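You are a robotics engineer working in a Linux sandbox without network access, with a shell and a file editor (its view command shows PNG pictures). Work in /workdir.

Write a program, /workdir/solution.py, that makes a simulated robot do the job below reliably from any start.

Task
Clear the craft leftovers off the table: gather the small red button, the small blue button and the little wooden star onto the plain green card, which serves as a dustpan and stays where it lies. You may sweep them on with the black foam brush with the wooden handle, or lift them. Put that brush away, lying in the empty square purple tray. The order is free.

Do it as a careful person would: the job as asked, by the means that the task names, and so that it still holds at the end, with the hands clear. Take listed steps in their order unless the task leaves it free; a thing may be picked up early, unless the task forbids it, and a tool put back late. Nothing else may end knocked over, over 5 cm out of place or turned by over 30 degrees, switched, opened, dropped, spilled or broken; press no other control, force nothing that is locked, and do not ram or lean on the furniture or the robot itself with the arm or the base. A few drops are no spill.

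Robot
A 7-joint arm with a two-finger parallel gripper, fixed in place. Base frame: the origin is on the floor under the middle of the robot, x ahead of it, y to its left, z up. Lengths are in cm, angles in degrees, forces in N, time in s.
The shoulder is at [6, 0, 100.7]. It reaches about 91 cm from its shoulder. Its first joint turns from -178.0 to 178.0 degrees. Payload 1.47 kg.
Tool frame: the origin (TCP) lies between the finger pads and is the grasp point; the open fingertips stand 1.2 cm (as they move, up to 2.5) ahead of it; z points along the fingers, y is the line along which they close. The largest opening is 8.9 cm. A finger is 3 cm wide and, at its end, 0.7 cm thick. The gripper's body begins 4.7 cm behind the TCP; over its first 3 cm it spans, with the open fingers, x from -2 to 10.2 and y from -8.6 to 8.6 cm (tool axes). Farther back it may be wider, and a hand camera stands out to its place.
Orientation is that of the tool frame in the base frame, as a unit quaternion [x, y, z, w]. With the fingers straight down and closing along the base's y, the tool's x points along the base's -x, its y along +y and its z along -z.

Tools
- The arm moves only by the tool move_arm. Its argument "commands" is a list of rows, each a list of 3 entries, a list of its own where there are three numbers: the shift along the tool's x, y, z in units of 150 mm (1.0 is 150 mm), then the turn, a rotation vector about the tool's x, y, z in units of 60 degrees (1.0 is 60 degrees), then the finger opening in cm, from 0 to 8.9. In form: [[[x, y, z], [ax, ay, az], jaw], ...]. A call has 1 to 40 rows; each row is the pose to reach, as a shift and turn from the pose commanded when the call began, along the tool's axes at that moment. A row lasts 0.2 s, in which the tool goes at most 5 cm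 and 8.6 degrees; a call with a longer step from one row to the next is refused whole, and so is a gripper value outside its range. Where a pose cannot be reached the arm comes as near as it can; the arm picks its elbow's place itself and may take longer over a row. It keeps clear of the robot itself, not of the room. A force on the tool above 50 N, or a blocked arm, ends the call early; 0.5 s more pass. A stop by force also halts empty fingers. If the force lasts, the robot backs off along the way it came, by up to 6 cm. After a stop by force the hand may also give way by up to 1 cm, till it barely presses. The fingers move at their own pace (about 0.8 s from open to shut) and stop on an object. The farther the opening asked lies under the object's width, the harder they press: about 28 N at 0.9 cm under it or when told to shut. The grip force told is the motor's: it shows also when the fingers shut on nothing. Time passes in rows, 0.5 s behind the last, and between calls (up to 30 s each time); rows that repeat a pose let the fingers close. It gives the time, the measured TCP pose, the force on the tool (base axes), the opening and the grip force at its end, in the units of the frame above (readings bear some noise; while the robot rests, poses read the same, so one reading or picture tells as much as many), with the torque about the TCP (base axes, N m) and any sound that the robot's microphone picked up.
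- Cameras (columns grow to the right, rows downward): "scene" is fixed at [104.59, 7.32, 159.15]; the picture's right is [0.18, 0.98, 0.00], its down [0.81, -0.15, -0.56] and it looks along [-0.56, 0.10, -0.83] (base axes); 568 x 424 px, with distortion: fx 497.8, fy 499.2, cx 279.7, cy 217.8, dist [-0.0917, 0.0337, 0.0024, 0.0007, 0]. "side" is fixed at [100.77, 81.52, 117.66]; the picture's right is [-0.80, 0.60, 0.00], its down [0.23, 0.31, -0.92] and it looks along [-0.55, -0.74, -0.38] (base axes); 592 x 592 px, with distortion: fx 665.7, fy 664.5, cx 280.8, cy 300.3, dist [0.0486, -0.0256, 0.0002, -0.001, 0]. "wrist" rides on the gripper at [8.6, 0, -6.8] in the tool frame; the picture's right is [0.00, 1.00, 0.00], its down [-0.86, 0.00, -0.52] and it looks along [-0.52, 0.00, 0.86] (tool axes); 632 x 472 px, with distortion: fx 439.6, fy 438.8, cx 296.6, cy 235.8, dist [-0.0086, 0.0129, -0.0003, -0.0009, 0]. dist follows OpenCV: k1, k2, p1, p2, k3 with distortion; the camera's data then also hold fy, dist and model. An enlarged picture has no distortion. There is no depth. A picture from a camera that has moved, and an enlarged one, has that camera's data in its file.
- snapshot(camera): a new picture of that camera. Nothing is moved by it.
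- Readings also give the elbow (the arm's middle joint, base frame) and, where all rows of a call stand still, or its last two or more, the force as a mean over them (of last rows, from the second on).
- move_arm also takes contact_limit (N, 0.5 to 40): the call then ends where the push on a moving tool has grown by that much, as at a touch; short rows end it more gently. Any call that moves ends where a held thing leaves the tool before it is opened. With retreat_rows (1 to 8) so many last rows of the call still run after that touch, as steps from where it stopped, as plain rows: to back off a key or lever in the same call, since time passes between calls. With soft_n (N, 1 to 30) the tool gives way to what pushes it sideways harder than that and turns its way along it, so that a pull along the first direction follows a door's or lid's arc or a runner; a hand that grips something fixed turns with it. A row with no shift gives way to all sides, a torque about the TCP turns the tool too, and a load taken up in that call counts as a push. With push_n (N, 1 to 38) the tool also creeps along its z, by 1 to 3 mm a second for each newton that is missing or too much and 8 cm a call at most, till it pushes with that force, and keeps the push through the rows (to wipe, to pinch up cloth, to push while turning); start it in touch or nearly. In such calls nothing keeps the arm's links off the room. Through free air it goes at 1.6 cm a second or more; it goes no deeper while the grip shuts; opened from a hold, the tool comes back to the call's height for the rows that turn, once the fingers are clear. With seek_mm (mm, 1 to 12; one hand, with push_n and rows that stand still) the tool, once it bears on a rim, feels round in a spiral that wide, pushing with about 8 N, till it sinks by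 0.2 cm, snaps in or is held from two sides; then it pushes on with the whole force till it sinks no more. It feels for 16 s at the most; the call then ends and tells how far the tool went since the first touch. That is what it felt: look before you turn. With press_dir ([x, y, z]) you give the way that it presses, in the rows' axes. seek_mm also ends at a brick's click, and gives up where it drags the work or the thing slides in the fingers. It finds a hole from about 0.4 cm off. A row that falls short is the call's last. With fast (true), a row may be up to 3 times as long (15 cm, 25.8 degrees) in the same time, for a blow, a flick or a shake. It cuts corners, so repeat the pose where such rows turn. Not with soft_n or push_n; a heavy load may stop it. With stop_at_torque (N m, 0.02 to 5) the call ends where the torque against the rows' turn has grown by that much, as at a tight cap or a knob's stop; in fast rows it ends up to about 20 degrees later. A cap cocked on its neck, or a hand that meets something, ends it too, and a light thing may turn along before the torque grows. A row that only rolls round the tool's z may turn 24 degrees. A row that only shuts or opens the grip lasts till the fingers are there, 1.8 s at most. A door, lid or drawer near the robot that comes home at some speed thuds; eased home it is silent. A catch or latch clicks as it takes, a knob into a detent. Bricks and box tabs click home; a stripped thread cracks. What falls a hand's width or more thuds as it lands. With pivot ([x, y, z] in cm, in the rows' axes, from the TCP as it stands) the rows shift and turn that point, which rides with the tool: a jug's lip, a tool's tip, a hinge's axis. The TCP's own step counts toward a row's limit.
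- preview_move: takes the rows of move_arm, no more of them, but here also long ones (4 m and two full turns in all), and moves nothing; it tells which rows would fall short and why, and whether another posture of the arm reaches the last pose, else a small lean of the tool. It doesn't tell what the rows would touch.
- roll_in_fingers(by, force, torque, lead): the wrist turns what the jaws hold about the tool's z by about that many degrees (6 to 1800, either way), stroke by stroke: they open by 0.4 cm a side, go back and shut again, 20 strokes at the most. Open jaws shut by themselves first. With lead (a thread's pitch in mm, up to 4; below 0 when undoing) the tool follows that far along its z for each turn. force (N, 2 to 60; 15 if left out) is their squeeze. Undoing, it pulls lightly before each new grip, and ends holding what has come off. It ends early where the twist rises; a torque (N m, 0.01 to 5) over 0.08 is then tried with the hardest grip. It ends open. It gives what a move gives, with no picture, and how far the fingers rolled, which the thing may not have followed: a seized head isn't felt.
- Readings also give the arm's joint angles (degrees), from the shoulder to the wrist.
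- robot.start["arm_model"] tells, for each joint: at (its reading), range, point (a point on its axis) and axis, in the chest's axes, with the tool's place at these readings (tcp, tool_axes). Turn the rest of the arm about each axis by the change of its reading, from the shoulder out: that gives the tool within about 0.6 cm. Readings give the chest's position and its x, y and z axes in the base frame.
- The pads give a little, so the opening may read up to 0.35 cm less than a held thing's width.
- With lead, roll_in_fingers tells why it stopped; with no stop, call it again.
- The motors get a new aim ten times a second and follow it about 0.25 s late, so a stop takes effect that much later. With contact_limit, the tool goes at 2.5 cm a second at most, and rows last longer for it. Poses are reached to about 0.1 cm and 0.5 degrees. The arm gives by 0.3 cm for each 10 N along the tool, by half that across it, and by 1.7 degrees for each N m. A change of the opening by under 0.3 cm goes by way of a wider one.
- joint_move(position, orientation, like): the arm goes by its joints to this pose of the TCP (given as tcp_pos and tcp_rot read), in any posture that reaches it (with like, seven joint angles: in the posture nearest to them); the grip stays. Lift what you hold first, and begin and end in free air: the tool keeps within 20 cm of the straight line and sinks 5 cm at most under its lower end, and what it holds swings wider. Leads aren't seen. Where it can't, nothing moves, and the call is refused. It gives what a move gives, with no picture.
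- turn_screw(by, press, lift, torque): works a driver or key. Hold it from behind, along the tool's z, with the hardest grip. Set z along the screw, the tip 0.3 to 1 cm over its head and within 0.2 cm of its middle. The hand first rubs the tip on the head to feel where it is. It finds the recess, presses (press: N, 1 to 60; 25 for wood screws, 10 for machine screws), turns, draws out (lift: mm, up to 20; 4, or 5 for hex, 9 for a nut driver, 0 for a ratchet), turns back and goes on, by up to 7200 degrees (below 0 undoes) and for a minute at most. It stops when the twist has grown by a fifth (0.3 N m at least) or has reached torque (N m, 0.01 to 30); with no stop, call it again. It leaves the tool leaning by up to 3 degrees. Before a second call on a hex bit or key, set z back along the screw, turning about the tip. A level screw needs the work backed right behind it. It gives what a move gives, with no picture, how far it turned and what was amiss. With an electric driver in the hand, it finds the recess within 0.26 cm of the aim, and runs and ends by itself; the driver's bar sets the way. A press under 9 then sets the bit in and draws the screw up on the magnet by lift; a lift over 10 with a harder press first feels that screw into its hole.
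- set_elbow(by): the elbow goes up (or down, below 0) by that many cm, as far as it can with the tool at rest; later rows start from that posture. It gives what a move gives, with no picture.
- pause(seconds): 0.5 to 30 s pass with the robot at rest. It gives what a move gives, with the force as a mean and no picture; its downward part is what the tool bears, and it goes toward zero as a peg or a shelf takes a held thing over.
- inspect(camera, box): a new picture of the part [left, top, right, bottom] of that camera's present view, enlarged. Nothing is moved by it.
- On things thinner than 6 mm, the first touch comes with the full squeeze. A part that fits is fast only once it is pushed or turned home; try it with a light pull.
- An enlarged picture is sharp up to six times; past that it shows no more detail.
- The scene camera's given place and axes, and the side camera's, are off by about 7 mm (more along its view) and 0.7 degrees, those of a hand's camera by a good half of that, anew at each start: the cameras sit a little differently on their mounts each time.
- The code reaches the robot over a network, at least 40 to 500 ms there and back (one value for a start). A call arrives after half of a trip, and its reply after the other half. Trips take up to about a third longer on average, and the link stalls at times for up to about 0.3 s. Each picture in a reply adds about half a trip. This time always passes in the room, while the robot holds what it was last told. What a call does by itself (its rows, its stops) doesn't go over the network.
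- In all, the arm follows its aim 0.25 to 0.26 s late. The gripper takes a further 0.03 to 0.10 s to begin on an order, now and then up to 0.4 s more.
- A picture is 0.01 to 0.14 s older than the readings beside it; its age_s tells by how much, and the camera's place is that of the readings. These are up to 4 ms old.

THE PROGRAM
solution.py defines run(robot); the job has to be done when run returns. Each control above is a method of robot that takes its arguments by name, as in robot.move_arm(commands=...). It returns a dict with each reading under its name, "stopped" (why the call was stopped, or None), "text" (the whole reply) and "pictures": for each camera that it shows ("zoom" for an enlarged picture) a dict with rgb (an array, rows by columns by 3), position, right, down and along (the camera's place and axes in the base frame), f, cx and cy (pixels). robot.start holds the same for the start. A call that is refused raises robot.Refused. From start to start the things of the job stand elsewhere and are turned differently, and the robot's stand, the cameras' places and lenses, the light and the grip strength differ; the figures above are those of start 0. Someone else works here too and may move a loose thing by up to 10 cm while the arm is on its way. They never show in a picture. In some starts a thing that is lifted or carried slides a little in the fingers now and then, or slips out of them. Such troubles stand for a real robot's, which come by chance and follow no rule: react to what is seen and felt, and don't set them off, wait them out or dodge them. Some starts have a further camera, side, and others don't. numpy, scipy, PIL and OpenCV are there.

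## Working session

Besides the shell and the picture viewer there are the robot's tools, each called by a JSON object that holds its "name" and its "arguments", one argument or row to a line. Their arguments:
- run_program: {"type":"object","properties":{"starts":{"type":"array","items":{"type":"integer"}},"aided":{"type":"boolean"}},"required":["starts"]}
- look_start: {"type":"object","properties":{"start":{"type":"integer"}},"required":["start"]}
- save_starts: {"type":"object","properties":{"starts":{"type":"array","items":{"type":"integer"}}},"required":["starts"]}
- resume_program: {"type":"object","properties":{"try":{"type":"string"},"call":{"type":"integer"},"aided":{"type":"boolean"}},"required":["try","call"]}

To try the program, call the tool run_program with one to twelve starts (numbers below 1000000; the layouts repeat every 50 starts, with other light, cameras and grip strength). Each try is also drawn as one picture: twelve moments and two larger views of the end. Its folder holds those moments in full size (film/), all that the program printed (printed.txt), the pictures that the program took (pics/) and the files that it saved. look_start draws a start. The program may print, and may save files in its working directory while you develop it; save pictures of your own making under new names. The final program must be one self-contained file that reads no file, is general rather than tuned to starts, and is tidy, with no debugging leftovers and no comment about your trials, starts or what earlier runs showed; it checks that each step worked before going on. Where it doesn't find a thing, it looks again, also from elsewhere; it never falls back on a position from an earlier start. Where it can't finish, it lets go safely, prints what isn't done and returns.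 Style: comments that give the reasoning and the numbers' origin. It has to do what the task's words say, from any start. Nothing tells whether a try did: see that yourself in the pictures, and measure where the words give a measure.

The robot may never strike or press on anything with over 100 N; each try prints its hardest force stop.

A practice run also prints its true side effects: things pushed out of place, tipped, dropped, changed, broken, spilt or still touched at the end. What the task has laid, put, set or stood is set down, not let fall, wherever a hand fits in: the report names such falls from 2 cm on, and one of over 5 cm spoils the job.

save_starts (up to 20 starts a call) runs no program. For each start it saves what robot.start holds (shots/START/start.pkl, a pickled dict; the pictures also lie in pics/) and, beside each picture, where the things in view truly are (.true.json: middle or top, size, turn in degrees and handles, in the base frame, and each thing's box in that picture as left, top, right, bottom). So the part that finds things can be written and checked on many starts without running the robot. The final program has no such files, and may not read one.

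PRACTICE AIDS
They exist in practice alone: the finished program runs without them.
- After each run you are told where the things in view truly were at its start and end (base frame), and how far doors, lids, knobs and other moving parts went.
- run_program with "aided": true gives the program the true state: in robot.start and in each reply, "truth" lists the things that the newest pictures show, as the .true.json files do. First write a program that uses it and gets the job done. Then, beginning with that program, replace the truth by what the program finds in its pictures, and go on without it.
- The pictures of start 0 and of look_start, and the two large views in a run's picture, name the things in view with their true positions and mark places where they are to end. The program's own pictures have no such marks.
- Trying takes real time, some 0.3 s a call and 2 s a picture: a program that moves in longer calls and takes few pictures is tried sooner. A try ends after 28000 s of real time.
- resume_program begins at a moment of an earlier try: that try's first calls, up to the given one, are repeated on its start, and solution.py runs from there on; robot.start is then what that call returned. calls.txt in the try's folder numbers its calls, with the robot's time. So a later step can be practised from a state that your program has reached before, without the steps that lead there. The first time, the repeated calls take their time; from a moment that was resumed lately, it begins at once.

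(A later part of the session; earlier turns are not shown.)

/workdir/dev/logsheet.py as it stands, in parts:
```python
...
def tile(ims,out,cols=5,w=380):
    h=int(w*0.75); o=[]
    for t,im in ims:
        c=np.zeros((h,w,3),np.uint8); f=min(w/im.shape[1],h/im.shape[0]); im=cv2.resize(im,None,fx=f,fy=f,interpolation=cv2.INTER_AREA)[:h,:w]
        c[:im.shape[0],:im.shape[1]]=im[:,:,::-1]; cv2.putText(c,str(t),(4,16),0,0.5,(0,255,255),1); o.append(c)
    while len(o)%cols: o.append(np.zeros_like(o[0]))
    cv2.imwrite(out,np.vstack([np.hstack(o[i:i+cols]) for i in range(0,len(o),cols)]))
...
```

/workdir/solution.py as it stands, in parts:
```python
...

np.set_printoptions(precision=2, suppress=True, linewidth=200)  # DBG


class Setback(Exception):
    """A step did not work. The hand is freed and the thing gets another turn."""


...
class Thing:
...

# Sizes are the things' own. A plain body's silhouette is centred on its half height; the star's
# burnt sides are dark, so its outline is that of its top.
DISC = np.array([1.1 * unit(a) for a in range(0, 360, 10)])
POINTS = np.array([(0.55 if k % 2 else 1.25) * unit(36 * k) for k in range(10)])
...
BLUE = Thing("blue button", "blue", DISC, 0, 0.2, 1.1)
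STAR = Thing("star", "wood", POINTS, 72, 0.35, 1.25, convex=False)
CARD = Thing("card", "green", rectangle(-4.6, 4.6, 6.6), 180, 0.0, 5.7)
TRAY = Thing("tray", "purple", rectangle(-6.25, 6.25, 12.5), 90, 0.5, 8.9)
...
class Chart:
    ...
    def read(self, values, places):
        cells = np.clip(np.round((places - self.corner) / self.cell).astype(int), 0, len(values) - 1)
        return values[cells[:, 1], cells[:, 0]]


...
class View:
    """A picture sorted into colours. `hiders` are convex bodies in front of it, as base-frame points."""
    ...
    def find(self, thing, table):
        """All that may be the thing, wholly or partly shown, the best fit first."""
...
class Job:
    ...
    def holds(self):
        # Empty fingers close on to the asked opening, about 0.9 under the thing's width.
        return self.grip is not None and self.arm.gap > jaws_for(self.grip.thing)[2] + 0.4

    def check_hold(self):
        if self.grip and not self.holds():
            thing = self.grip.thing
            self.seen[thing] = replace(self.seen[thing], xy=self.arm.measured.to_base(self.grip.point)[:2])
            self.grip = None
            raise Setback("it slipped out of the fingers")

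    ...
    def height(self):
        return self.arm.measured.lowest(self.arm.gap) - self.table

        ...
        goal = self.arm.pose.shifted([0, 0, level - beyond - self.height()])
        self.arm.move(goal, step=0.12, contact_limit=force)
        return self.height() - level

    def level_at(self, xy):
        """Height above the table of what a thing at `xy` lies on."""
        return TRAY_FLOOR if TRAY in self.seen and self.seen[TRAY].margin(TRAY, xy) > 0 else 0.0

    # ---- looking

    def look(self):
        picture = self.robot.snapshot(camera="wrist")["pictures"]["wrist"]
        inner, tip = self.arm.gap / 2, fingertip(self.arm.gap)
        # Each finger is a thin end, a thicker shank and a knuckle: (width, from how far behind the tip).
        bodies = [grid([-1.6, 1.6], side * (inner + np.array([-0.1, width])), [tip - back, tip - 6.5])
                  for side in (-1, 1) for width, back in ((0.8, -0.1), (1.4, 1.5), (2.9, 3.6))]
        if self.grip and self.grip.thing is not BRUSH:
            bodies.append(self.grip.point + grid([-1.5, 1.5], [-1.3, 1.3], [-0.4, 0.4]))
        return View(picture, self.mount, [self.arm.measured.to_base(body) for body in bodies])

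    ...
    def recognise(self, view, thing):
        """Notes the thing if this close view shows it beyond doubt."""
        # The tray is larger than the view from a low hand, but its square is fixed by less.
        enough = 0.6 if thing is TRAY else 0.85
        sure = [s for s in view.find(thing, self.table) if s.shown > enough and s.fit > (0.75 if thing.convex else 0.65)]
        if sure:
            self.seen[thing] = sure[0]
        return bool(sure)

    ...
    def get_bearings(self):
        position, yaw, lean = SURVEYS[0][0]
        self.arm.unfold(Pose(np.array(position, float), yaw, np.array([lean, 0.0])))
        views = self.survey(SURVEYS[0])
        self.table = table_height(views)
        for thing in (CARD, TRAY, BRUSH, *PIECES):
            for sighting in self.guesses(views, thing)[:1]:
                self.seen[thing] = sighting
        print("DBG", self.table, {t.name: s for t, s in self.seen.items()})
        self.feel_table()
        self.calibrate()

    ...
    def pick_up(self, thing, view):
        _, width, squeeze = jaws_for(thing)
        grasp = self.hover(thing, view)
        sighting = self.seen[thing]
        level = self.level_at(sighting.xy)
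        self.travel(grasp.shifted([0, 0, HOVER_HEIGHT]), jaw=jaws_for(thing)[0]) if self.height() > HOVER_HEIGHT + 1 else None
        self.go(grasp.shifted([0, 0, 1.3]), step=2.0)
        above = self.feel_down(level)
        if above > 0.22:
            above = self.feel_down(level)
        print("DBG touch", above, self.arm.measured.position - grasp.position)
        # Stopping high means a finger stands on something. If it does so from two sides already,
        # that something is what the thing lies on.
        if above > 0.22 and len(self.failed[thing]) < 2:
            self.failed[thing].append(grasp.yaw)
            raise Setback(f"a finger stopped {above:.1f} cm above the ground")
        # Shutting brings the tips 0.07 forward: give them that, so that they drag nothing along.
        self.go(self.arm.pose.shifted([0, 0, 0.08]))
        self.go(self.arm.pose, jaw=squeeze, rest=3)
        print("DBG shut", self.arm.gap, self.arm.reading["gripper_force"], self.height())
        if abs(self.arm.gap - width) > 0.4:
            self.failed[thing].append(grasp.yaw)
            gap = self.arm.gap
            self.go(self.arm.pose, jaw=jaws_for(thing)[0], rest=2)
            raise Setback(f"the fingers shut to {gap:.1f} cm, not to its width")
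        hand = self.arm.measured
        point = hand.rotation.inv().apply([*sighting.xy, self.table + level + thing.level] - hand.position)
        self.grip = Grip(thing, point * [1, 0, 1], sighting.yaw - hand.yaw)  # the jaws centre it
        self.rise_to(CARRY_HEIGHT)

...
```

View /workdir/runs/006_start1/film.png

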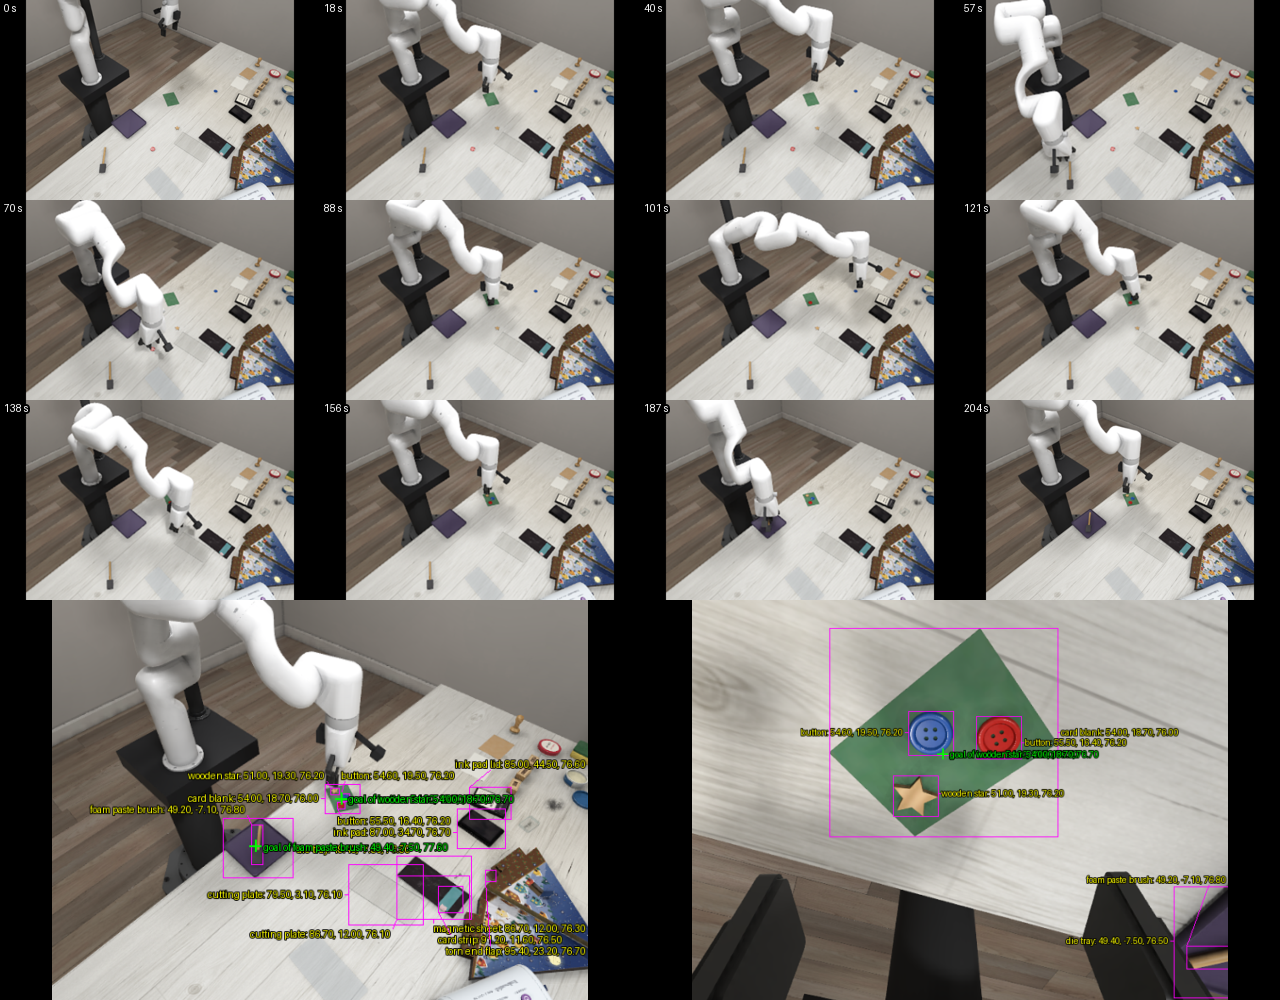

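```bash
cd /workdir; python3 - <<'E'
s=open('solution.py').read()
s=s.replace('print("DBG", ','dbg("bearings", ').replace('print("DBG ','dbg("')
s=s.replace('''np.set_printoptions(precision=2, suppress=True, linewidth=200)  # DBG
''','''np.set_printoptions(precision=2, suppress=True, linewidth=200)  # DBG
def dbg(*a):  # DBG
    import re  # DBG
    open("dbg.txt", "a").write(re.sub(r"np.float64|array|Sighting|Pose|position=", "", re.sub(r"(\\.\\d\\d)\\d+", r"\\1", " ".join(map(str, a)))) + "\\n")  # DBG
''')
s=s.replace('''STAR = Thing("star", "wood", POINTS, 72, 0.35, 1.25, convex=False)''','''STAR = Thing("star", "wood", POINTS, 72, 0.2, 1.25, convex=False)''')
s=s.replace('''# Sizes are the things' own. A plain body's silhouette is centred on its half height; the star's
# burnt sides are dark, so its outline is that of its top.''','''# Sizes are the things' own. A flat body's silhouette is centred on its half height.''')
s=s.replace('''        sure = [s for s in view.find(thing, self.table) if s.shown > enough and s.fit > (0.75 if thing.convex else 0.65)]
''','''        sure = [s for s in view.find(thing, self.ground_for(thing))
                if s.shown > enough and s.fit > (0.75 if thing.convex else 0.65)]
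        if not sure: dbg("not recognised", thing.name, view.find(thing, self.table))  # DBG
''')
s=s.replace('''    # ---- looking
''','''    def ground_for(self, thing):
        """Height of what the thing is believed to lie on."""
        loose = thing in self.seen and thing not in (CARD, TRAY)
        return self.table + (self.level_at(self.seen[thing].xy) if loose else 0.0)

    # ---- looking
''')
s=s.replace('''        # Stopping high means a finger''','''        # In the fingers' shadow a thing may be hard to make out; then the shut fingers will tell.
        for now in self.look().find(thing, self.ground_for(thing))[:1]:
            dbg("at touch", now, now.xy - sighting.xy)
            if now.shown > 0.8 and np.linalg.norm(now.xy - sighting.xy) > 0.7:
                self.seen[thing] = now
                raise Setback("it is no longer between the fingers")
        # Stopping high means a finger''')
s=s.replace('''        return View(picture, self.mount, [self''','''        dbg("look", self.arm.reading["clock"], self.arm.reading["tcp_pos"], self.arm.reading["tcp_rot"], self.arm.gap, self.grip and self.grip.thing.name, self.arm.reading["joint angles"])  # DBG
        return View(picture, self.mount, [self''')
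s=s.replace('''        if self.grip and not self.holds():
''','''        if self.grip and not self.holds():
            dbg("slip", self.arm.reading["text"].replace("\\n", "; "))  # DBG
''')
open('solution.py','w').write(s)
E
python3 - <<'E'
import pickle,glob,numpy as np
o=[]
for f in glob.glob('/workdir/shots/*/start.pkl'):
    d=pickle.load(open(f,'rb')); im=d['pictures']['wrist']['rgb'].astype(float); L=im.mean(2); lo,hi=np.percentile(L,[75,95]); w=np.median(im[(L>=lo)&(L<=hi)],0)
    o.append((round(w.mean()),round(float(np.log(w[0]/w[2])),2),round(float(np.log(w[1]/np.sqrt(w[0]*w[2]))),2),int(f.split('/')[3])))
o.sort(); print(o[:4],o[-6:]); o.sort(key=lambda t:t[1]); print(o[:4],o[-4:])
E
```

```text
[(176, 0.04, -0.02, 55), (181, 0.08, 0.0, 66), (186, 0.11, 0.0, 11), (189, 0.1, 0.01, 62)] [(236, -0.03, 0.01, 108), (238, 0.02, 0.01, 51), (239, 0.14, 0.02, 58), (243, 0.13, 0.03, 109), (250, 0.04, 0.01, 103), (255, 0.0, 0.0, 69)]
[(213, -0.08, -0.0, 52), (210, -0.05, 0.03, 102), (195, -0.04, -0.03, 0), (194, -0.03, -0.01, 4)] [(199, 0.18, 0.02, 106), (207, 0.18, 0.01, 105), (231, 0.19, -0.0, 10), (200, 0.21, 0.06, 56)]
```

{"name": "run_program", "arguments": {
  "starts": [69,103,56,55,12,52,109,14]
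}}

```text
start 69: the program ran to its end; ended at 164 s after 102 calls; force stops 0; side effects: none; picture: runs/007_start69/film.png
truly, at the start (base frame, cm): button middle [47.0, 22.8, 76.2], turned -129.0 degrees; card blank middle [53.8, 35.5, 76.0], turned -153.0 degrees; button middle [59.0, -3.9, 76.2], turned -131.0 degrees; wooden star middle [61.5, 34.0, 76.2], turned 132.0 degrees; foam paste brush middle [44.8, 7.2, 76.4], turned 92.0 degrees; die tray middle [58.7, -22.7, 76.5], turned 122.0 degrees; cutting plate middle [74.5, 3.1, 76.1], turned -85.0 degrees
truly, at the end (base frame, cm): button middle [52.8, 35.1, 76.2], turned -170.0 degrees; card blank middle [53.9, 35.5, 76.0], turned -153.0 degrees; button middle [55.9, 33.7, 76.2], turned -93.0 degrees; wooden star middle [53.6, 38.3, 76.2], turned 177.0 degrees; foam paste brush middle [58.8, -22.7, 76.8], turned -12.0 degrees; die tray middle [58.7, -22.7, 76.5], turned 122.0 degrees; card front middle [71.0, 56.5, 76.0], turned -87.0 degrees; ink pad lid middle [80.0, 44.5, 76.6], turned -81.0 degrees; ink pad middle [82.0, 34.7, 76.7], turned -96.0 degrees; wooden stamp middle [82.5, 54.0, 77.2], turned -84.0 degrees; bare clear stamp middle [84.6, 18.1, 76.1], turned -104.0 degrees; magnetic sheet middle [81.7, 12.0, 76.3], turned -93.0 degrees; cutting plate middle [81.7, 12.0, 76.1], turned -93.0 degrees; cutting plate middle [74.5, 3.1, 76.1], turned -85.0 degrees; card front middle [71.0, 69.0, 76.0], turned -94.0 degrees; calendar door middle [91.5, 26.0, 78.7], turned to 7.0 degrees (shut 0.0, open 115.0)
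truly, parts that move: calendar door turns from 0 (shut) to 115 (open) degrees: 7 at the start, 7 to 7 on the way, 7 at the end; torn end flap turns from 75 (shut) to 0 (open) degrees: -0 at the start, -0 to -0 on the way, -0 at the end; folder flap turns from 0 (shut) to 165 (open) degrees: -0.2 at the start, -0.2 to -0.2 on the way, -0.2 at the end; calendar door turns from 0 (shut) to 115 (open) degrees: -0 at the start, -0 to -0 on the way, -0 at the end; calendar door turns from 0 (shut) to 115 (open) degrees: -0 at the start, -0 to -0 on the way, -0 at the end; calendar door turns from 0 (shut) to 115 (open) degrees: 3 at the start, 3 to 3 on the way, 3 at the end; calendar door turns from 0 (shut) to 115 (open) degrees: 7 at the start, 7 to 7 on the way, 7 at the end; calendar door turns from 0 (shut) to 115 (open) degrees: -0 at the start, -0 to -0 on the way, -0 at the end
Done: both buttons and the star lie on the card, and the brush lies in the tray.

start 103: the program ran to its end; ended at 179 s after 114 calls; force stops 0; side effects: none; picture: runs/007_start103/film.png
truly, at the start (base frame, cm): button middle [61.5, 44.4, 76.2], turned -115.0 degrees; card blank middle [44.9, 17.6, 76.0], turned -38.0 degrees; button middle [42.6, 7.2, 76.2], turned 3.0 degrees; wooden star middle [61.1, 22.5, 76.2], turned -67.0 degrees; foam paste brush middle [49.4, -13.3, 76.4], turned -57.0 degrees; die tray middle [58.1, -32.8, 76.5], turned -56.0 degrees; card front middle [71.0, 51.5, 76.0], turned -87.0 degrees; ink pad lid middle [80.0, 39.5, 76.6], turned -81.0 degrees
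truly, at the end (base frame, cm): button middle [47.3, 19.0, 76.2], turned 175.0 degrees; card blank middle [44.9, 17.6, 76.0], turned -38.0 degrees; button middle [44.2, 14.8, 76.2], turned -46.0 degrees; wooden star middle [44.0, 18.2, 76.2], turned -146.0 degrees; foam paste brush middle [58.1, -32.9, 76.8], turned -10.0 degrees; die tray middle [58.1, -32.8, 76.5], turned -56.0 degrees; cutting plate middle [74.5, -1.9, 76.1], turned -85.0 degrees; magnetic sheet middle [81.7, 7.0, 76.3], turned -93.0 degrees; cutting plate middle [81.7, 7.0, 76.1], turned -93.0 degrees; ink pad middle [82.0, 29.7, 76.7], turned -96.0 degrees; bare clear stamp middle [84.6, 13.1, 76.1], turned -104.0 degrees; ink pad lid middle [80.0, 39.5, 76.6], turned -81.0 degrees; card strip middle [86.2, 6.6, 76.5], turned -93.0 degrees
truly, parts that move: folder flap turns from 0 (shut) to 165 (open) degrees: -0.2 at the start, -0.2 to -0.2 on the way, -0.2 at the end; punch lever turns from 0 (shut) to 14 (open) degrees: -0 at the start, -0 to -0 on the way, -0 at the end; calendar door turns from 0 (shut) to 115 (open) degrees: -0 at the start, -0 to -0 on the way, -0 at the end; calendar door turns from 0 (shut) to 115 (open) degrees: 7 at the start, 7 to 7 on the way, 7 at the end; torn end flap turns from 75 (shut) to 0 (open) degrees: -0 at the start, -0 to -0 on the way, -0 at the end; calendar door turns from 0 (shut) to 115 (open) degrees: -0 at the start, -0 to -0 on the way, -0 at the end; calendar door turns from 0 (shut) to 115 (open) degrees: -0 at the start, -0 to -0 on the way, -0 at the end; calendar door turns from 0 (shut) to 115 (open) degrees: 7 at the start, 7 to 7 on the way, 7 at the end
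Setback with the blue button: the fingers shut to 1.2 cm, not to its width.
Done: both buttons and the star lie on the card, and the brush lies in the tray.

start 56: the program ran to its end; ended at 177 s after 102 calls; force stops 0; side effects: none; picture: runs/007_start56/film.png
truly, at the start (base frame, cm): button middle [63.3, 30.3, 76.2], turned 64.0 degrees; card blank middle [63.5, 13.2, 76.0], turned -75.0 degrees; button middle [50.7, 17.2, 76.2], turned -69.0 degrees; wooden star middle [59.0, 7.0, 76.2], turned 73.0 degrees; foam paste brush middle [44.8, 5.9, 76.4], turned 26.0 degrees; die tray middle [57.2, -20.4, 76.5], turned -102.0 degrees; cutting plate middle [74.5, -1.9, 76.1], turned -85.0 degrees
truly, at the end (base frame, cm): button middle [63.2, 14.3, 76.2], turned 110.0 degrees; card blank middle [63.5, 13.2, 76.0], turned -75.0 degrees; button middle [61.4, 11.5, 76.2], turned -158.0 degrees; wooden star middle [66.1, 12.8, 76.2], turned 34.0 degrees; foam paste brush middle [57.4, -20.5, 76.8], turned -57.0 degrees; die tray middle [57.2, -20.4, 76.5], turned -102.0 degrees; cutting plate middle [74.5, -1.9, 76.1], turned -85.0 degrees; magnetic sheet middle [81.7, 7.0, 76.3], turned -93.0 degrees; cutting plate middle [81.7, 7.0, 76.1], turned -93.0 degrees; bare clear stamp middle [84.6, 13.1, 76.1], turned -104.0 degrees; card strip middle [86.2, 6.6, 76.5], turned -93.0 degrees; ink pad middle [82.0, 29.7, 76.7], turned -96.0 degrees; torn end flap middle [90.4, 18.2, 76.7], turned to -0.0 degrees (shut 75.0, open 0.0); calendar door middle [91.5, 21.0, 78.7], turned to 7.0 degrees (shut 0.0, open 115.0); ink pad lid middle [80.0, 39.5, 76.6], turned -81.0 degrees; calendar door middle [92.7, 25.2, 78.8], turned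 to -0.0 degrees (shut 0.0, open 115.0)
truly, parts that move: torn end flap turns from 75 (shut) to 0 (open) degrees: -0 at the start, -0 to -0 on the way, -0 at the end; calendar door turns from 0 (shut) to 115 (open) degrees: 7 at the start, 7 to 7 on the way, 7 at the end; calendar door turns from 0 (shut) to 115 (open) degrees: -0 at the start, -0 to -0 on the way, -0 at the end; calendar door turns from 0 (shut) to 115 (open) degrees: -0 at the start, -0 to -0 on the way, -0 at the end; calendar door turns from 0 (shut) to 115 (open) degrees: -0 at the start, -0 to -0 on the way, -0 at the end; calendar door turns from 0 (shut) to 115 (open) degrees: -0 at the start, -0 to -0 on the way, -0 at the end; calendar door turns from 0 (shut) to 115 (open) degrees: -0 at the start, -0 to 7 on the way, -0 at the end; calendar door turns from 0 (shut) to 115 (open) degrees: -0 at the start, -0 to -0 on the way, -0 at the end
Done: both buttons and the star lie on the card, and the brush lies in the tray.

start 55: the program ran to its end; ended at 163 s after 102 calls; force stops 0; side effects: none; picture: runs/007_start55/film.png
truly, at the start (base frame, cm): button middle [68.8, -2.5, 76.2], turned 169.0 degrees; card blank middle [59.2, 10.7, 76.0], turned -161.0 degrees; button middle [75.3, 5.0, 76.2], turned 9.0 degrees; wooden star middle [71.6, 7.0, 76.2], turned 35.0 degrees; foam paste brush middle [57.9, -2.9, 76.4], turned 101.0 degrees; die tray middle [70.1, -14.3, 76.5], turned -179.0 degrees
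truly, at the end (base frame, cm): button middle [58.1, 10.4, 76.2], turned 122.0 degrees; card blank middle [59.2, 10.7, 76.0], turned -161.0 degrees; button middle [61.1, 8.6, 76.2], turned 22.0 degrees; wooden star middle [59.2, 13.4, 76.2], turned 90.0 degrees; foam paste brush middle [69.8, -14.0, 76.8], turned 136.0 degrees; die tray middle [70.1, -14.3, 76.5], turned -179.0 degrees; cutting plate middle [84.5, -1.9, 76.1], turned -85.0 degrees; magnetic sheet middle [91.7, 7.0, 76.3], turned -93.0 degrees; cutting plate middle [91.7, 7.0, 76.1], turned -93.0 degrees; card strip middle [96.2, 6.6, 76.5], turned -93.0 degrees; piece of tape middle [96.2, 3.7, 76.5], turned -93.0 degrees; ink pad middle [92.0, 29.7, 76.7], turned -96.0 degrees; torn end flap middle [100.4, 18.2, 76.7], turned to -0.0 degrees (shut 75.0, open 0.0); ink pad lid middle [90.0, 39.5, 76.6], turned -81.0 degrees
truly, parts that move: torn end flap turns from 75 (shut) to 0 (open) degrees: -0 at the start, -0 to -0 on the way, -0 at the end; calendar door turns from 0 (shut) to 115 (open) degrees: 7 at the start, 7 to 7 on the way, 7 at the end; calendar door turns from 0 (shut) to 115 (open) degrees: -0 at the start, -0 to -0 on the way, -0 at the end; calendar door turns from 0 (shut) to 115 (open) degrees: 3 at the start, 3 to 3 on the way, 3 at the end; calendar door turns from 0 (shut) to 115 (open) degrees: -0 at the start, -0 to -0 on the way, -0 at the end; calendar door turns from 0 (shut) to 115 (open) degrees: -0 at the start, -0 to -0 on the way, -0 at the end; reverse button slides from 0 (shut) to 2 (open) mm: -0 at the start, -0 to -0 on the way, -0 at the end; calendar door turns from 0 (shut) to 115 (open) degrees: 7 at the start, 7 to 7 on the way, 7 at the end
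Done: both buttons and the star lie on the card, and the brush lies in the tray.

start 12: the program ran to its end; ended at 169 s after 102 calls; force stops 0; side effects: none; picture: runs/007_start12/film.png
truly, at the start (base frame, cm): button middle [61.2, 10.4, 76.2], turned 1.0 degrees; card blank middle [68.9, 6.4, 76.0], turned 62.0 degrees; button middle [72.7, 16.0, 76.2], turned 135.0 degrees; wooden star middle [69.9, 35.2, 76.2], turned -85.0 degrees; foam paste brush middle [53.5, -15.7, 76.4], turned 42.0 degrees; die tray middle [69.6, -32.2, 76.5], turned -2.0 degrees
truly, at the end (base frame, cm): button middle [69.4, 7.3, 76.2], turned 87.0 degrees; card blank middle [68.9, 6.4, 76.0], turned 62.0 degrees; button middle [70.6, 4.1, 76.2], turned 167.0 degrees; wooden star middle [66.3, 6.6, 76.2], turned -107.0 degrees; foam paste brush middle [69.6, -31.8, 76.8], turned 41.0 degrees; die tray middle [69.6, -32.2, 76.5], turned -2.0 degrees; cutting plate middle [84.5, -1.9, 76.1], turned -85.0 degrees; magnetic sheet middle [91.7, 7.0, 76.3], turned -93.0 degrees; cutting plate middle [91.7, 7.0, 76.1], turned -93.0 degrees; bare clear stamp middle [94.6, 13.1, 76.1], turned -104.0 degrees; card strip middle [96.2, 6.6, 76.5], turned -93.0 degrees; piece of tape middle [96.2, 3.7, 76.5], turned -93.0 degrees; ink pad middle [92.0, 29.7, 76.7], turned -96.0 degrees; torn end flap middle [100.4, 18.2, 76.7], turned to -0.0 degrees (shut 75.0, open 0.0); frosted plastic shim middle [86.5, -23.5, 76.0], turned -97.0 degrees; calendar door middle [103.5, 1.5, 77.7], turned to -0.0 degrees (shut 0.0, open 115.0)
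truly, parts that move: torn end flap turns from 75 (shut) to 0 (open) degrees: -0 at the start, -0 to -0 on the way, -0 at the end; calendar door turns from 0 (shut) to 115 (open) degrees: -0 at the start, -0 to 7 on the way, -0 at the end; calendar door turns from 0 (shut) to 115 (open) degrees: 7 at the start, 7 to 7 on the way, 7 at the end; calendar door turns from 0 (shut) to 115 (open) degrees: -0 at the start, -0 to -0 on the way, -0 at the end; folder flap turns from 0 (shut) to 165 (open) degrees: -0.2 at the start, -0.2 to -0.2 on the way, -0.2 at the end; calendar door turns from 0 (shut) to 115 (open) degrees: -0 at the start, -0 to -0 on the way, -0 at the end
Done: both buttons and the star lie on the card, and the brush lies in the tray.

start 52: the program ran to its end; ended at 161 s after 102 calls; force stops 0; side effects: none; picture: runs/007_start52/film.png
truly, at the start (base frame, cm): button middle [64.1, 24.6, 76.2], turned 168.0 degrees; card blank middle [46.6, 29.4, 76.0], turned -178.0 degrees; button middle [68.3, 14.6, 76.2], turned 15.0 degrees; wooden star middle [46.2, 8.4, 76.2], turned -37.0 degrees; foam paste brush middle [59.8, -6.0, 76.4], turned -13.0 degrees; die tray middle [51.4, -35.5, 76.5], turned 165.0 degrees
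truly, at the end (base frame, cm): button middle [45.5, 29.3, 76.2], turned -179.0 degrees; card blank middle [46.6, 29.4, 76.0], turned -178.0 degrees; button middle [47.8, 26.8, 76.2], turned 4.0 degrees; wooden star middle [47.5, 32.2, 76.2], turned 2.0 degrees; foam paste brush middle [51.6, -35.8, 76.8], turned -59.0 degrees; die tray middle [51.4, -35.5, 76.5], turned 165.0 degrees; ink pad middle [87.0, 34.7, 76.7], turned -96.0 degrees; cutting plate middle [79.5, 3.1, 76.1], turned -85.0 degrees
Done: both buttons and the star lie on the card, and the brush lies in the tray.

start 109: the program ran to its end; ended at 177 s after 106 calls; force stops 0; side effects: none; picture: runs/007_start109/film.png
truly, at the start (base frame, cm): button middle [60.3, 13.9, 76.2], turned 44.0 degrees; card blank middle [55.3, 25.8, 76.0], turned -88.0 degrees; button middle [63.7, 17.3, 76.2], turned 133.0 degrees; wooden star middle [42.7, 12.7, 76.2], turned -139.0 degrees; foam paste brush middle [54.7, 4.4, 76.4], turned -164.0 degrees; die tray middle [57.1, -13.2, 76.5], turned 115.0 degrees; cutting plate middle [74.5, 3.1, 76.1], turned -85.0 degrees
truly, at the end (base frame, cm): button middle [55.3, 27.0, 76.2], turned 77.0 degrees; card blank middle [55.3, 25.8, 76.0], turned -88.0 degrees; button middle [52.8, 24.6, 76.2], turned -155.0 degrees; wooden star middle [58.1, 25.0, 76.2], turned -19.0 degrees; foam paste brush middle [56.7, -13.1, 76.8], turned 160.0 degrees; die tray middle [57.1, -13.2, 76.5], turned 115.0 degrees; ink pad middle [82.0, 34.7, 76.7], turned -96.0 degrees; cutting plate middle [74.5, 3.1, 76.1], turned -85.0 degrees; magnetic sheet middle [81.7, 12.0, 76.3], turned -93.0 degrees; cutting plate middle [81.7, 12.0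, 76.1], turned -93.0 degrees; bare clear stamp middle [84.6, 18.1, 76.1], turned -104.0 degrees; ink pad lid middle [80.0, 44.5, 76.6], turned -81.0 degrees; card strip middle [86.2, 11.6, 76.5], turned -93.0 degrees; card front middle [71.0, 56.5, 76.0], turned -87.0 degrees; piece of tape middle [86.2, 8.7, 76.5], turned -93.0 degrees; folded tape end middle [86.2, 8.1, 76.4], turned to -0.1 degrees (shut 0.0, open 90.0)
truly, parts that move: folded tape end turns from 0 (shut) to 90 (open) degrees: -0.1 at the start, -0.1 to -0.1 on the way, -0.1 at the end
Done: both buttons and the star lie on the card, and the brush lies in the tray.

start 14: the program ran to its end; ended at 188 s after 102 calls; force stops 0; side effects: none; picture: runs/007_start14/film.png
truly, at the start (base frame, cm): button middle [58.4, 35.1, 76.2], turned 36.0 degrees; card blank middle [48.1, 6.0, 76.0], turned -22.0 degrees; button middle [62.1, 23.6, 76.2], turned 51.0 degrees; wooden star middle [67.1, 32.0, 76.2], turned -106.0 degrees; foam paste brush middle [52.9, 17.9, 76.4], turned 160.0 degrees; die tray middle [50.6, -11.4, 76.5], turned -42.0 degrees
truly, at the end (base frame, cm): button middle [47.1, 6.3, 76.2], turned -80.0 degrees; card blank middle [48.1, 6.0, 76.0], turned -22.0 degrees; button middle [48.0, 3.3, 76.2], turned 11.0 degrees; wooden star middle [50.2, 7.7, 76.2], turned -134.0 degrees; foam paste brush middle [50.2, -11.4, 76.8], turned -175.0 degrees; die tray middle [50.6, -11.4, 76.5], turned -42.0 degrees; cutting plate middle [79.5, 3.1, 76.1], turned -85.0 degrees; magnetic sheet middle [86.7, 12.0, 76.3], turned -93.0 degrees; cutting plate middle [86.7, 12.0, 76.1], turned -93.0 degrees; frosted plastic shim middle [81.5,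 -18.5, 76.0], turned -97.0 degrees
truly, parts that move: folded tape end turns from 0 (shut) to 90 (open) degrees: -0.1 at the start, -0.1 to -0.1 on the way, -0.1 at the end; calendar door turns from 0 (shut) to 115 (open) degrees: -0 at the start, -0 to -0 on the way, -0 at the end
Done: both buttons and the star lie on the card, and the brush lies in the tray.
```

```bash
cd /workdir; for d in $(ls -d runs/* | tail -8); do echo $d; grep -h -E "mount|^table|not recog|slip|at touch" $d/dbg.txt | cut -c1-330; done
```

```text
runs/007_start103
table 76.02
mount [-0.02 -0.01  0.98 -0.17  0.24 -0.88] 0.02
at touch (xy=([ 49.39, -13.62]), yaw=304.0, fit=0.70, shown=0.62) [ 0.02 -0.03]
at touch (xy=([42.76,  7.16]), yaw=0.0, fit=0.93, shown=1.0) [0.11 0.02]
at touch (xy=([61.66, 44.46]), yaw=0.0, fit=0.90, shown=1.0) [0.09 0.07]
at touch (xy=([61.1 , 22.42]), yaw=21.0, fit=0.64, shown=1.0) [ 0.1  -0.01]
at touch (xy=([60.93, 45.26]), yaw=0.0, fit=0.90, shown=1.0) [0.04 0.09]
runs/007_start109
table 76.01
mount [ 0.5  -0.17  0.44 -0.1   0.03 -0.28] 0.02
at touch (xy=([63.79, 17.33]), yaw=0.0, fit=0.93, shown=1.0) [0.08 0.05]
at touch (xy=([60.38, 13.92]), yaw=0.0, fit=0.92, shown=1.0) [ 0.06 -0.01]
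at touch (xy=([42.56, 12.78]), yaw=22.5, fit=0.76, shown=1.0) [-0.04 -0.04]
runs/007_start12
table 76.01
mount [ 0.03 -0.21  0.64  0.45 -0.09  0.51] 0.01
at touch (xy=([72.86, 16.03]), yaw=0.0, fit=0.93, shown=1.0) [0.08 0.01]
at touch (xy=([61.35, 10.42]), yaw=0.0, fit=0.92, shown=1.0) [ 0.09 -0.02]
runs/007_start14
table 76.00
mount [ 0.14 -0.06  0.12  0.26 -0.05 -0.89] 0.02
at touch (xy=([52.69, 17.92]), yaw=161.0, fit=0.76, shown=1.0) [ 0.06 -0.01]
at touch (xy=([62.19, 23.61]), yaw=0.0, fit=0.93, shown=1.0) [0.09 0.02]
at touch (xy=([58.45, 35.13]), yaw=0.0, fit=0.92, shown=1.0) [0.05 0.03]
at touch (xy=([66.96, 31.89]), yaw=56.5, fit=0.63, shown=1.0) [-0.   -0.02]
runs/007_start52
table 76.00
mount [ 0.14  0.01 -0.61  0.44  0.64  0.28] 0.02
at touch (xy=([59.67, -6.01]), yaw=346.5, fit=0.71, shown=0.74) [-0.08 -0.01]
at touch (xy=([68.32, 14.59]), yaw=0.0, fit=0.93, shown=1.0) [-0.02  0.05]
at touch (xy=([64.12, 24.6 ]), yaw=0.0, fit=0.93, shown=1.0) [-0.02  0.05]
at touch (xy=([46.  ,  8.28]), yaw=51.0, fit=0.77, shown=1.0) [-0.09  0.04]
runs/007_start55
table 76.02
mount [-0.5  -0.24  0.43 -0.3   0.22  0.25] 0.02
at touch (xy=([75.45,  5.02]), yaw=0.0, fit=0.93, shown=1.0) [ 0.07 -0.01]
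at touch (xy=([68.92, -2.44]), yaw=0.0, fit=0.91, shown=1.0) [0.06 0.04]
at touch (xy=([71.76,  6.91]), yaw=51.0, fit=0.82, shown=1.0) [0.04 0.01]
runs/007_start56
table 76.02
mount [-0.04 -0.09  0.88 -0.08 -0.01 -0.34] 0.02
at touch (xy=([50.8 , 17.17]), yaw=0.0, fit=0.93, shown=1.0) [ 0.07 -0.01]
at touch (xy=([63.35, 30.27]), yaw=0.0, fit=0.91, shown=1.0) [ 0.02 -0.02]
at touch (xy=([59.07,  6.93]), yaw=18.5, fit=0.80, shown=1.0) [ 0.01 -0.02]
runs/007_start69
table 76.01
mount [-0.1   0.21 -0.72 -0.08  0.03  0.31] 0.02
at touch (xy=([59.14, -3.93]), yaw=0.0, fit=0.94, shown=1.0) [ 0.09 -0.02]
at touch (xy=([47.13, 22.87]), yaw=0.0, fit=0.90, shown=1.0) [0.08 0.03]
at touch (xy=([61.64, 34.14]), yaw=6.5, fit=0.84, shown=1.0) [0.07 0.03]
```

```bash
cd /workdir; grep -n -A9 "hover blue" runs/007_start103/dbg.txt | cut -c1-210 | head -24; ls runs/007_start103/pics | grep wrist.png | tr '\n' ' '; cat > dev/pics.py <<'E'
import sys,cv2,glob
sys.path.insert(0,'.')
from dev.logsheet import tile
d=sys.argv[1]; fs=sorted(glob.glob(d+'/pics/*.png')); a,b=int(sys.argv[2]),int(sys.argv[3])
fs=[f for f in fs if a<=int(f.split('/')[-1][:3])<=b]
tile([(f.split('/')[-1],cv2.imread(f)[:,:,::-1]) for f in fs],'dev/o.png',int(sys.argv[4]) if len(sys.argv)>4 else 4,int(sys.argv[5]) if len(sys.argv)>5 else 360)
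E
grep -h "^shut" runs/007*/dbg.txt | awk '{printf "%s/%s/%s  ",$2,$3,$4}'
```

```text
38:hover blue button (xy=([61.57, 44.38]), yaw=0.0, fit=0.93, shown=1.0) [ 0.1  -0.02] (([61.4 , 44.35, 78.57]), yaw=(38.67), lean=([2., 0.]))
39-touch -0.04 [-0.01 -0.03 -0.05]
40-look 108.8 [61.49, 44.3, 78.52] [0.94, 0.33, 0.01, -0.00] 3.28 None [30.0, 62.7, 17.7, 52.7, -17.4, 64.8, 6.9]
41-at touch (xy=([61.66, 44.46]), yaw=0.0, fit=0.90, shown=1.0) [0.09 0.07]
42-shut 1.24 0.1 0.26
43-look 116.5 [58.88, 21.7, 84.1] [0.98, 0.19, -0.00, 0.00] 8.89 None [8.4, 28.2, 16.0, 101.6, -9.7, 51.6, 6.5]
44-look 118.1 [60.98, 22.51, 82.93] [0.99, 0.05, -0.00, 0.00] 3.25 None [11.9, 33.1, 12.5, 95.3, -8.6, 52.8, 21.5]
45-hover star (xy=([61.  , 22.43]), yaw=24.5, fit=0.84, shown=1.0) [ 0.04 -0.05] (([60.96, 22.49, 78.52]), yaw=(5.99), lean=([0., 0.]))
46-touch -0.04 [-0.01 -0.02 -0.04]
47-look 122.7 [60.99, 22.41, 78.48] [0.99, 0.05, -0.00, 0.00] 3.25 None [12.3, 37.2, 11.6, 96.7, -9.6, 47.3, 21.9]
--
57:hover blue button (xy=([60.89, 45.17]), yaw=0.0, fit=0.93, shown=1.0) [0.05 0.03] (([60.8 , 45.06, 78.57]), yaw=(64.46), lean=([2., 0.]))
58-touch -0.05 [-0.   -0.05 -0.05]
59-look 151.9 [60.85, 45.04, 78.52] [0.84, 0.53, 0.01, -0.00] 3.3 None [31.8, 62.1, 15.0, 53.3, -13.9, 64.2, -19.7]
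60-at touch (xy=([60.93, 45.26]), yaw=0.0, fit=0.90, shown=1.0) [0.04 0.09]
61-shut 2.17 27.8 -0.00
62-look 159.3 [42.22, 19.47, 82.17] [0.95, -0.31, 0.01, 0.00] 2.17 blue button [30.1, 2.9, -1.2, 140.6, -2.9, 36.1, 67.5]
63-land (xy=([44.87, 17.58]), yaw=53.5, fit=0.95, shown=1.0) [47.3  19.01 76.23] (([47.15, 19.03, 78.62]), yaw=(-5.28), lean=([ 2.  , -0.12]))
64-release 0.04 2.17
65-look 170.9 [43.65, 16.89, 86.3] [0.97, 0.21, -0.00, -0.00] 8.84 None [22.7, -1.9, 1.3, 137.7, 0.5, 44.3, -0.8]
66-confirm blue button (xy=([47.15, 18.94]), yaw=0.0, fit=0.92, shown=1.0) True
000_wrist.png 003_wrist.png 006_wrist.png 008_wrist.png 011_wrist.png 019_wrist.png 022_wrist.png 024_wrist.png 027_wrist.png 030_wrist.png 032_wrist.png 036_wrist.png 042_wrist.png 050_wrist.png 053_wrist.png 055_wrist.png 059_wrist.png 065_wrist.png 074_wrist.png 076_wrist.png 078_wrist.png 082_wrist.png 089_wrist.png 092_wrist.png 095_wrist.png 101_wrist.png 109_wrist.png 112_wrist.png 114_wrist.png 117_wrist.png 123_wrist.png 132_wrist.png 134_wrist.png 136_wrist.png 0.84/28.3/0.06  2.2/27.2/0.01  1.24/0.1/0.26  2.23/25.7/0.06  2.17/27.8/-0.00  0.83/23.7/0.07  2.18/23.4/-0.02  2.18/23.3/0.05  2.26/20.9/0.01  0.84/27.8/0.10  2.15/25.1/-0.01  2.19/24.9/-0.03  2.35/26.6/0.03  0.82/27.6/0.11  2.18/21.8/0.04  2.14/22.5/0.04  2.25/24.8/0.05  0.83/28.1/0.10  2.15/27.2/0.02  2.22/21.7/0.04  2.23/24.6/0.03  0.85/27.9/0.08  2.15/27.6/0.03  2.21/25.2/0.00  2.24/23.6/-0.06  0.85/20.7/0.09  2.18/19.8/0.04  2.2/20.3/0.00  2.24/17.2/0.00  0.83/27.6/0.09  2.19/27.3/0.03  2.2/27.6/-0.04  2.24/22.7/0.01  
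```

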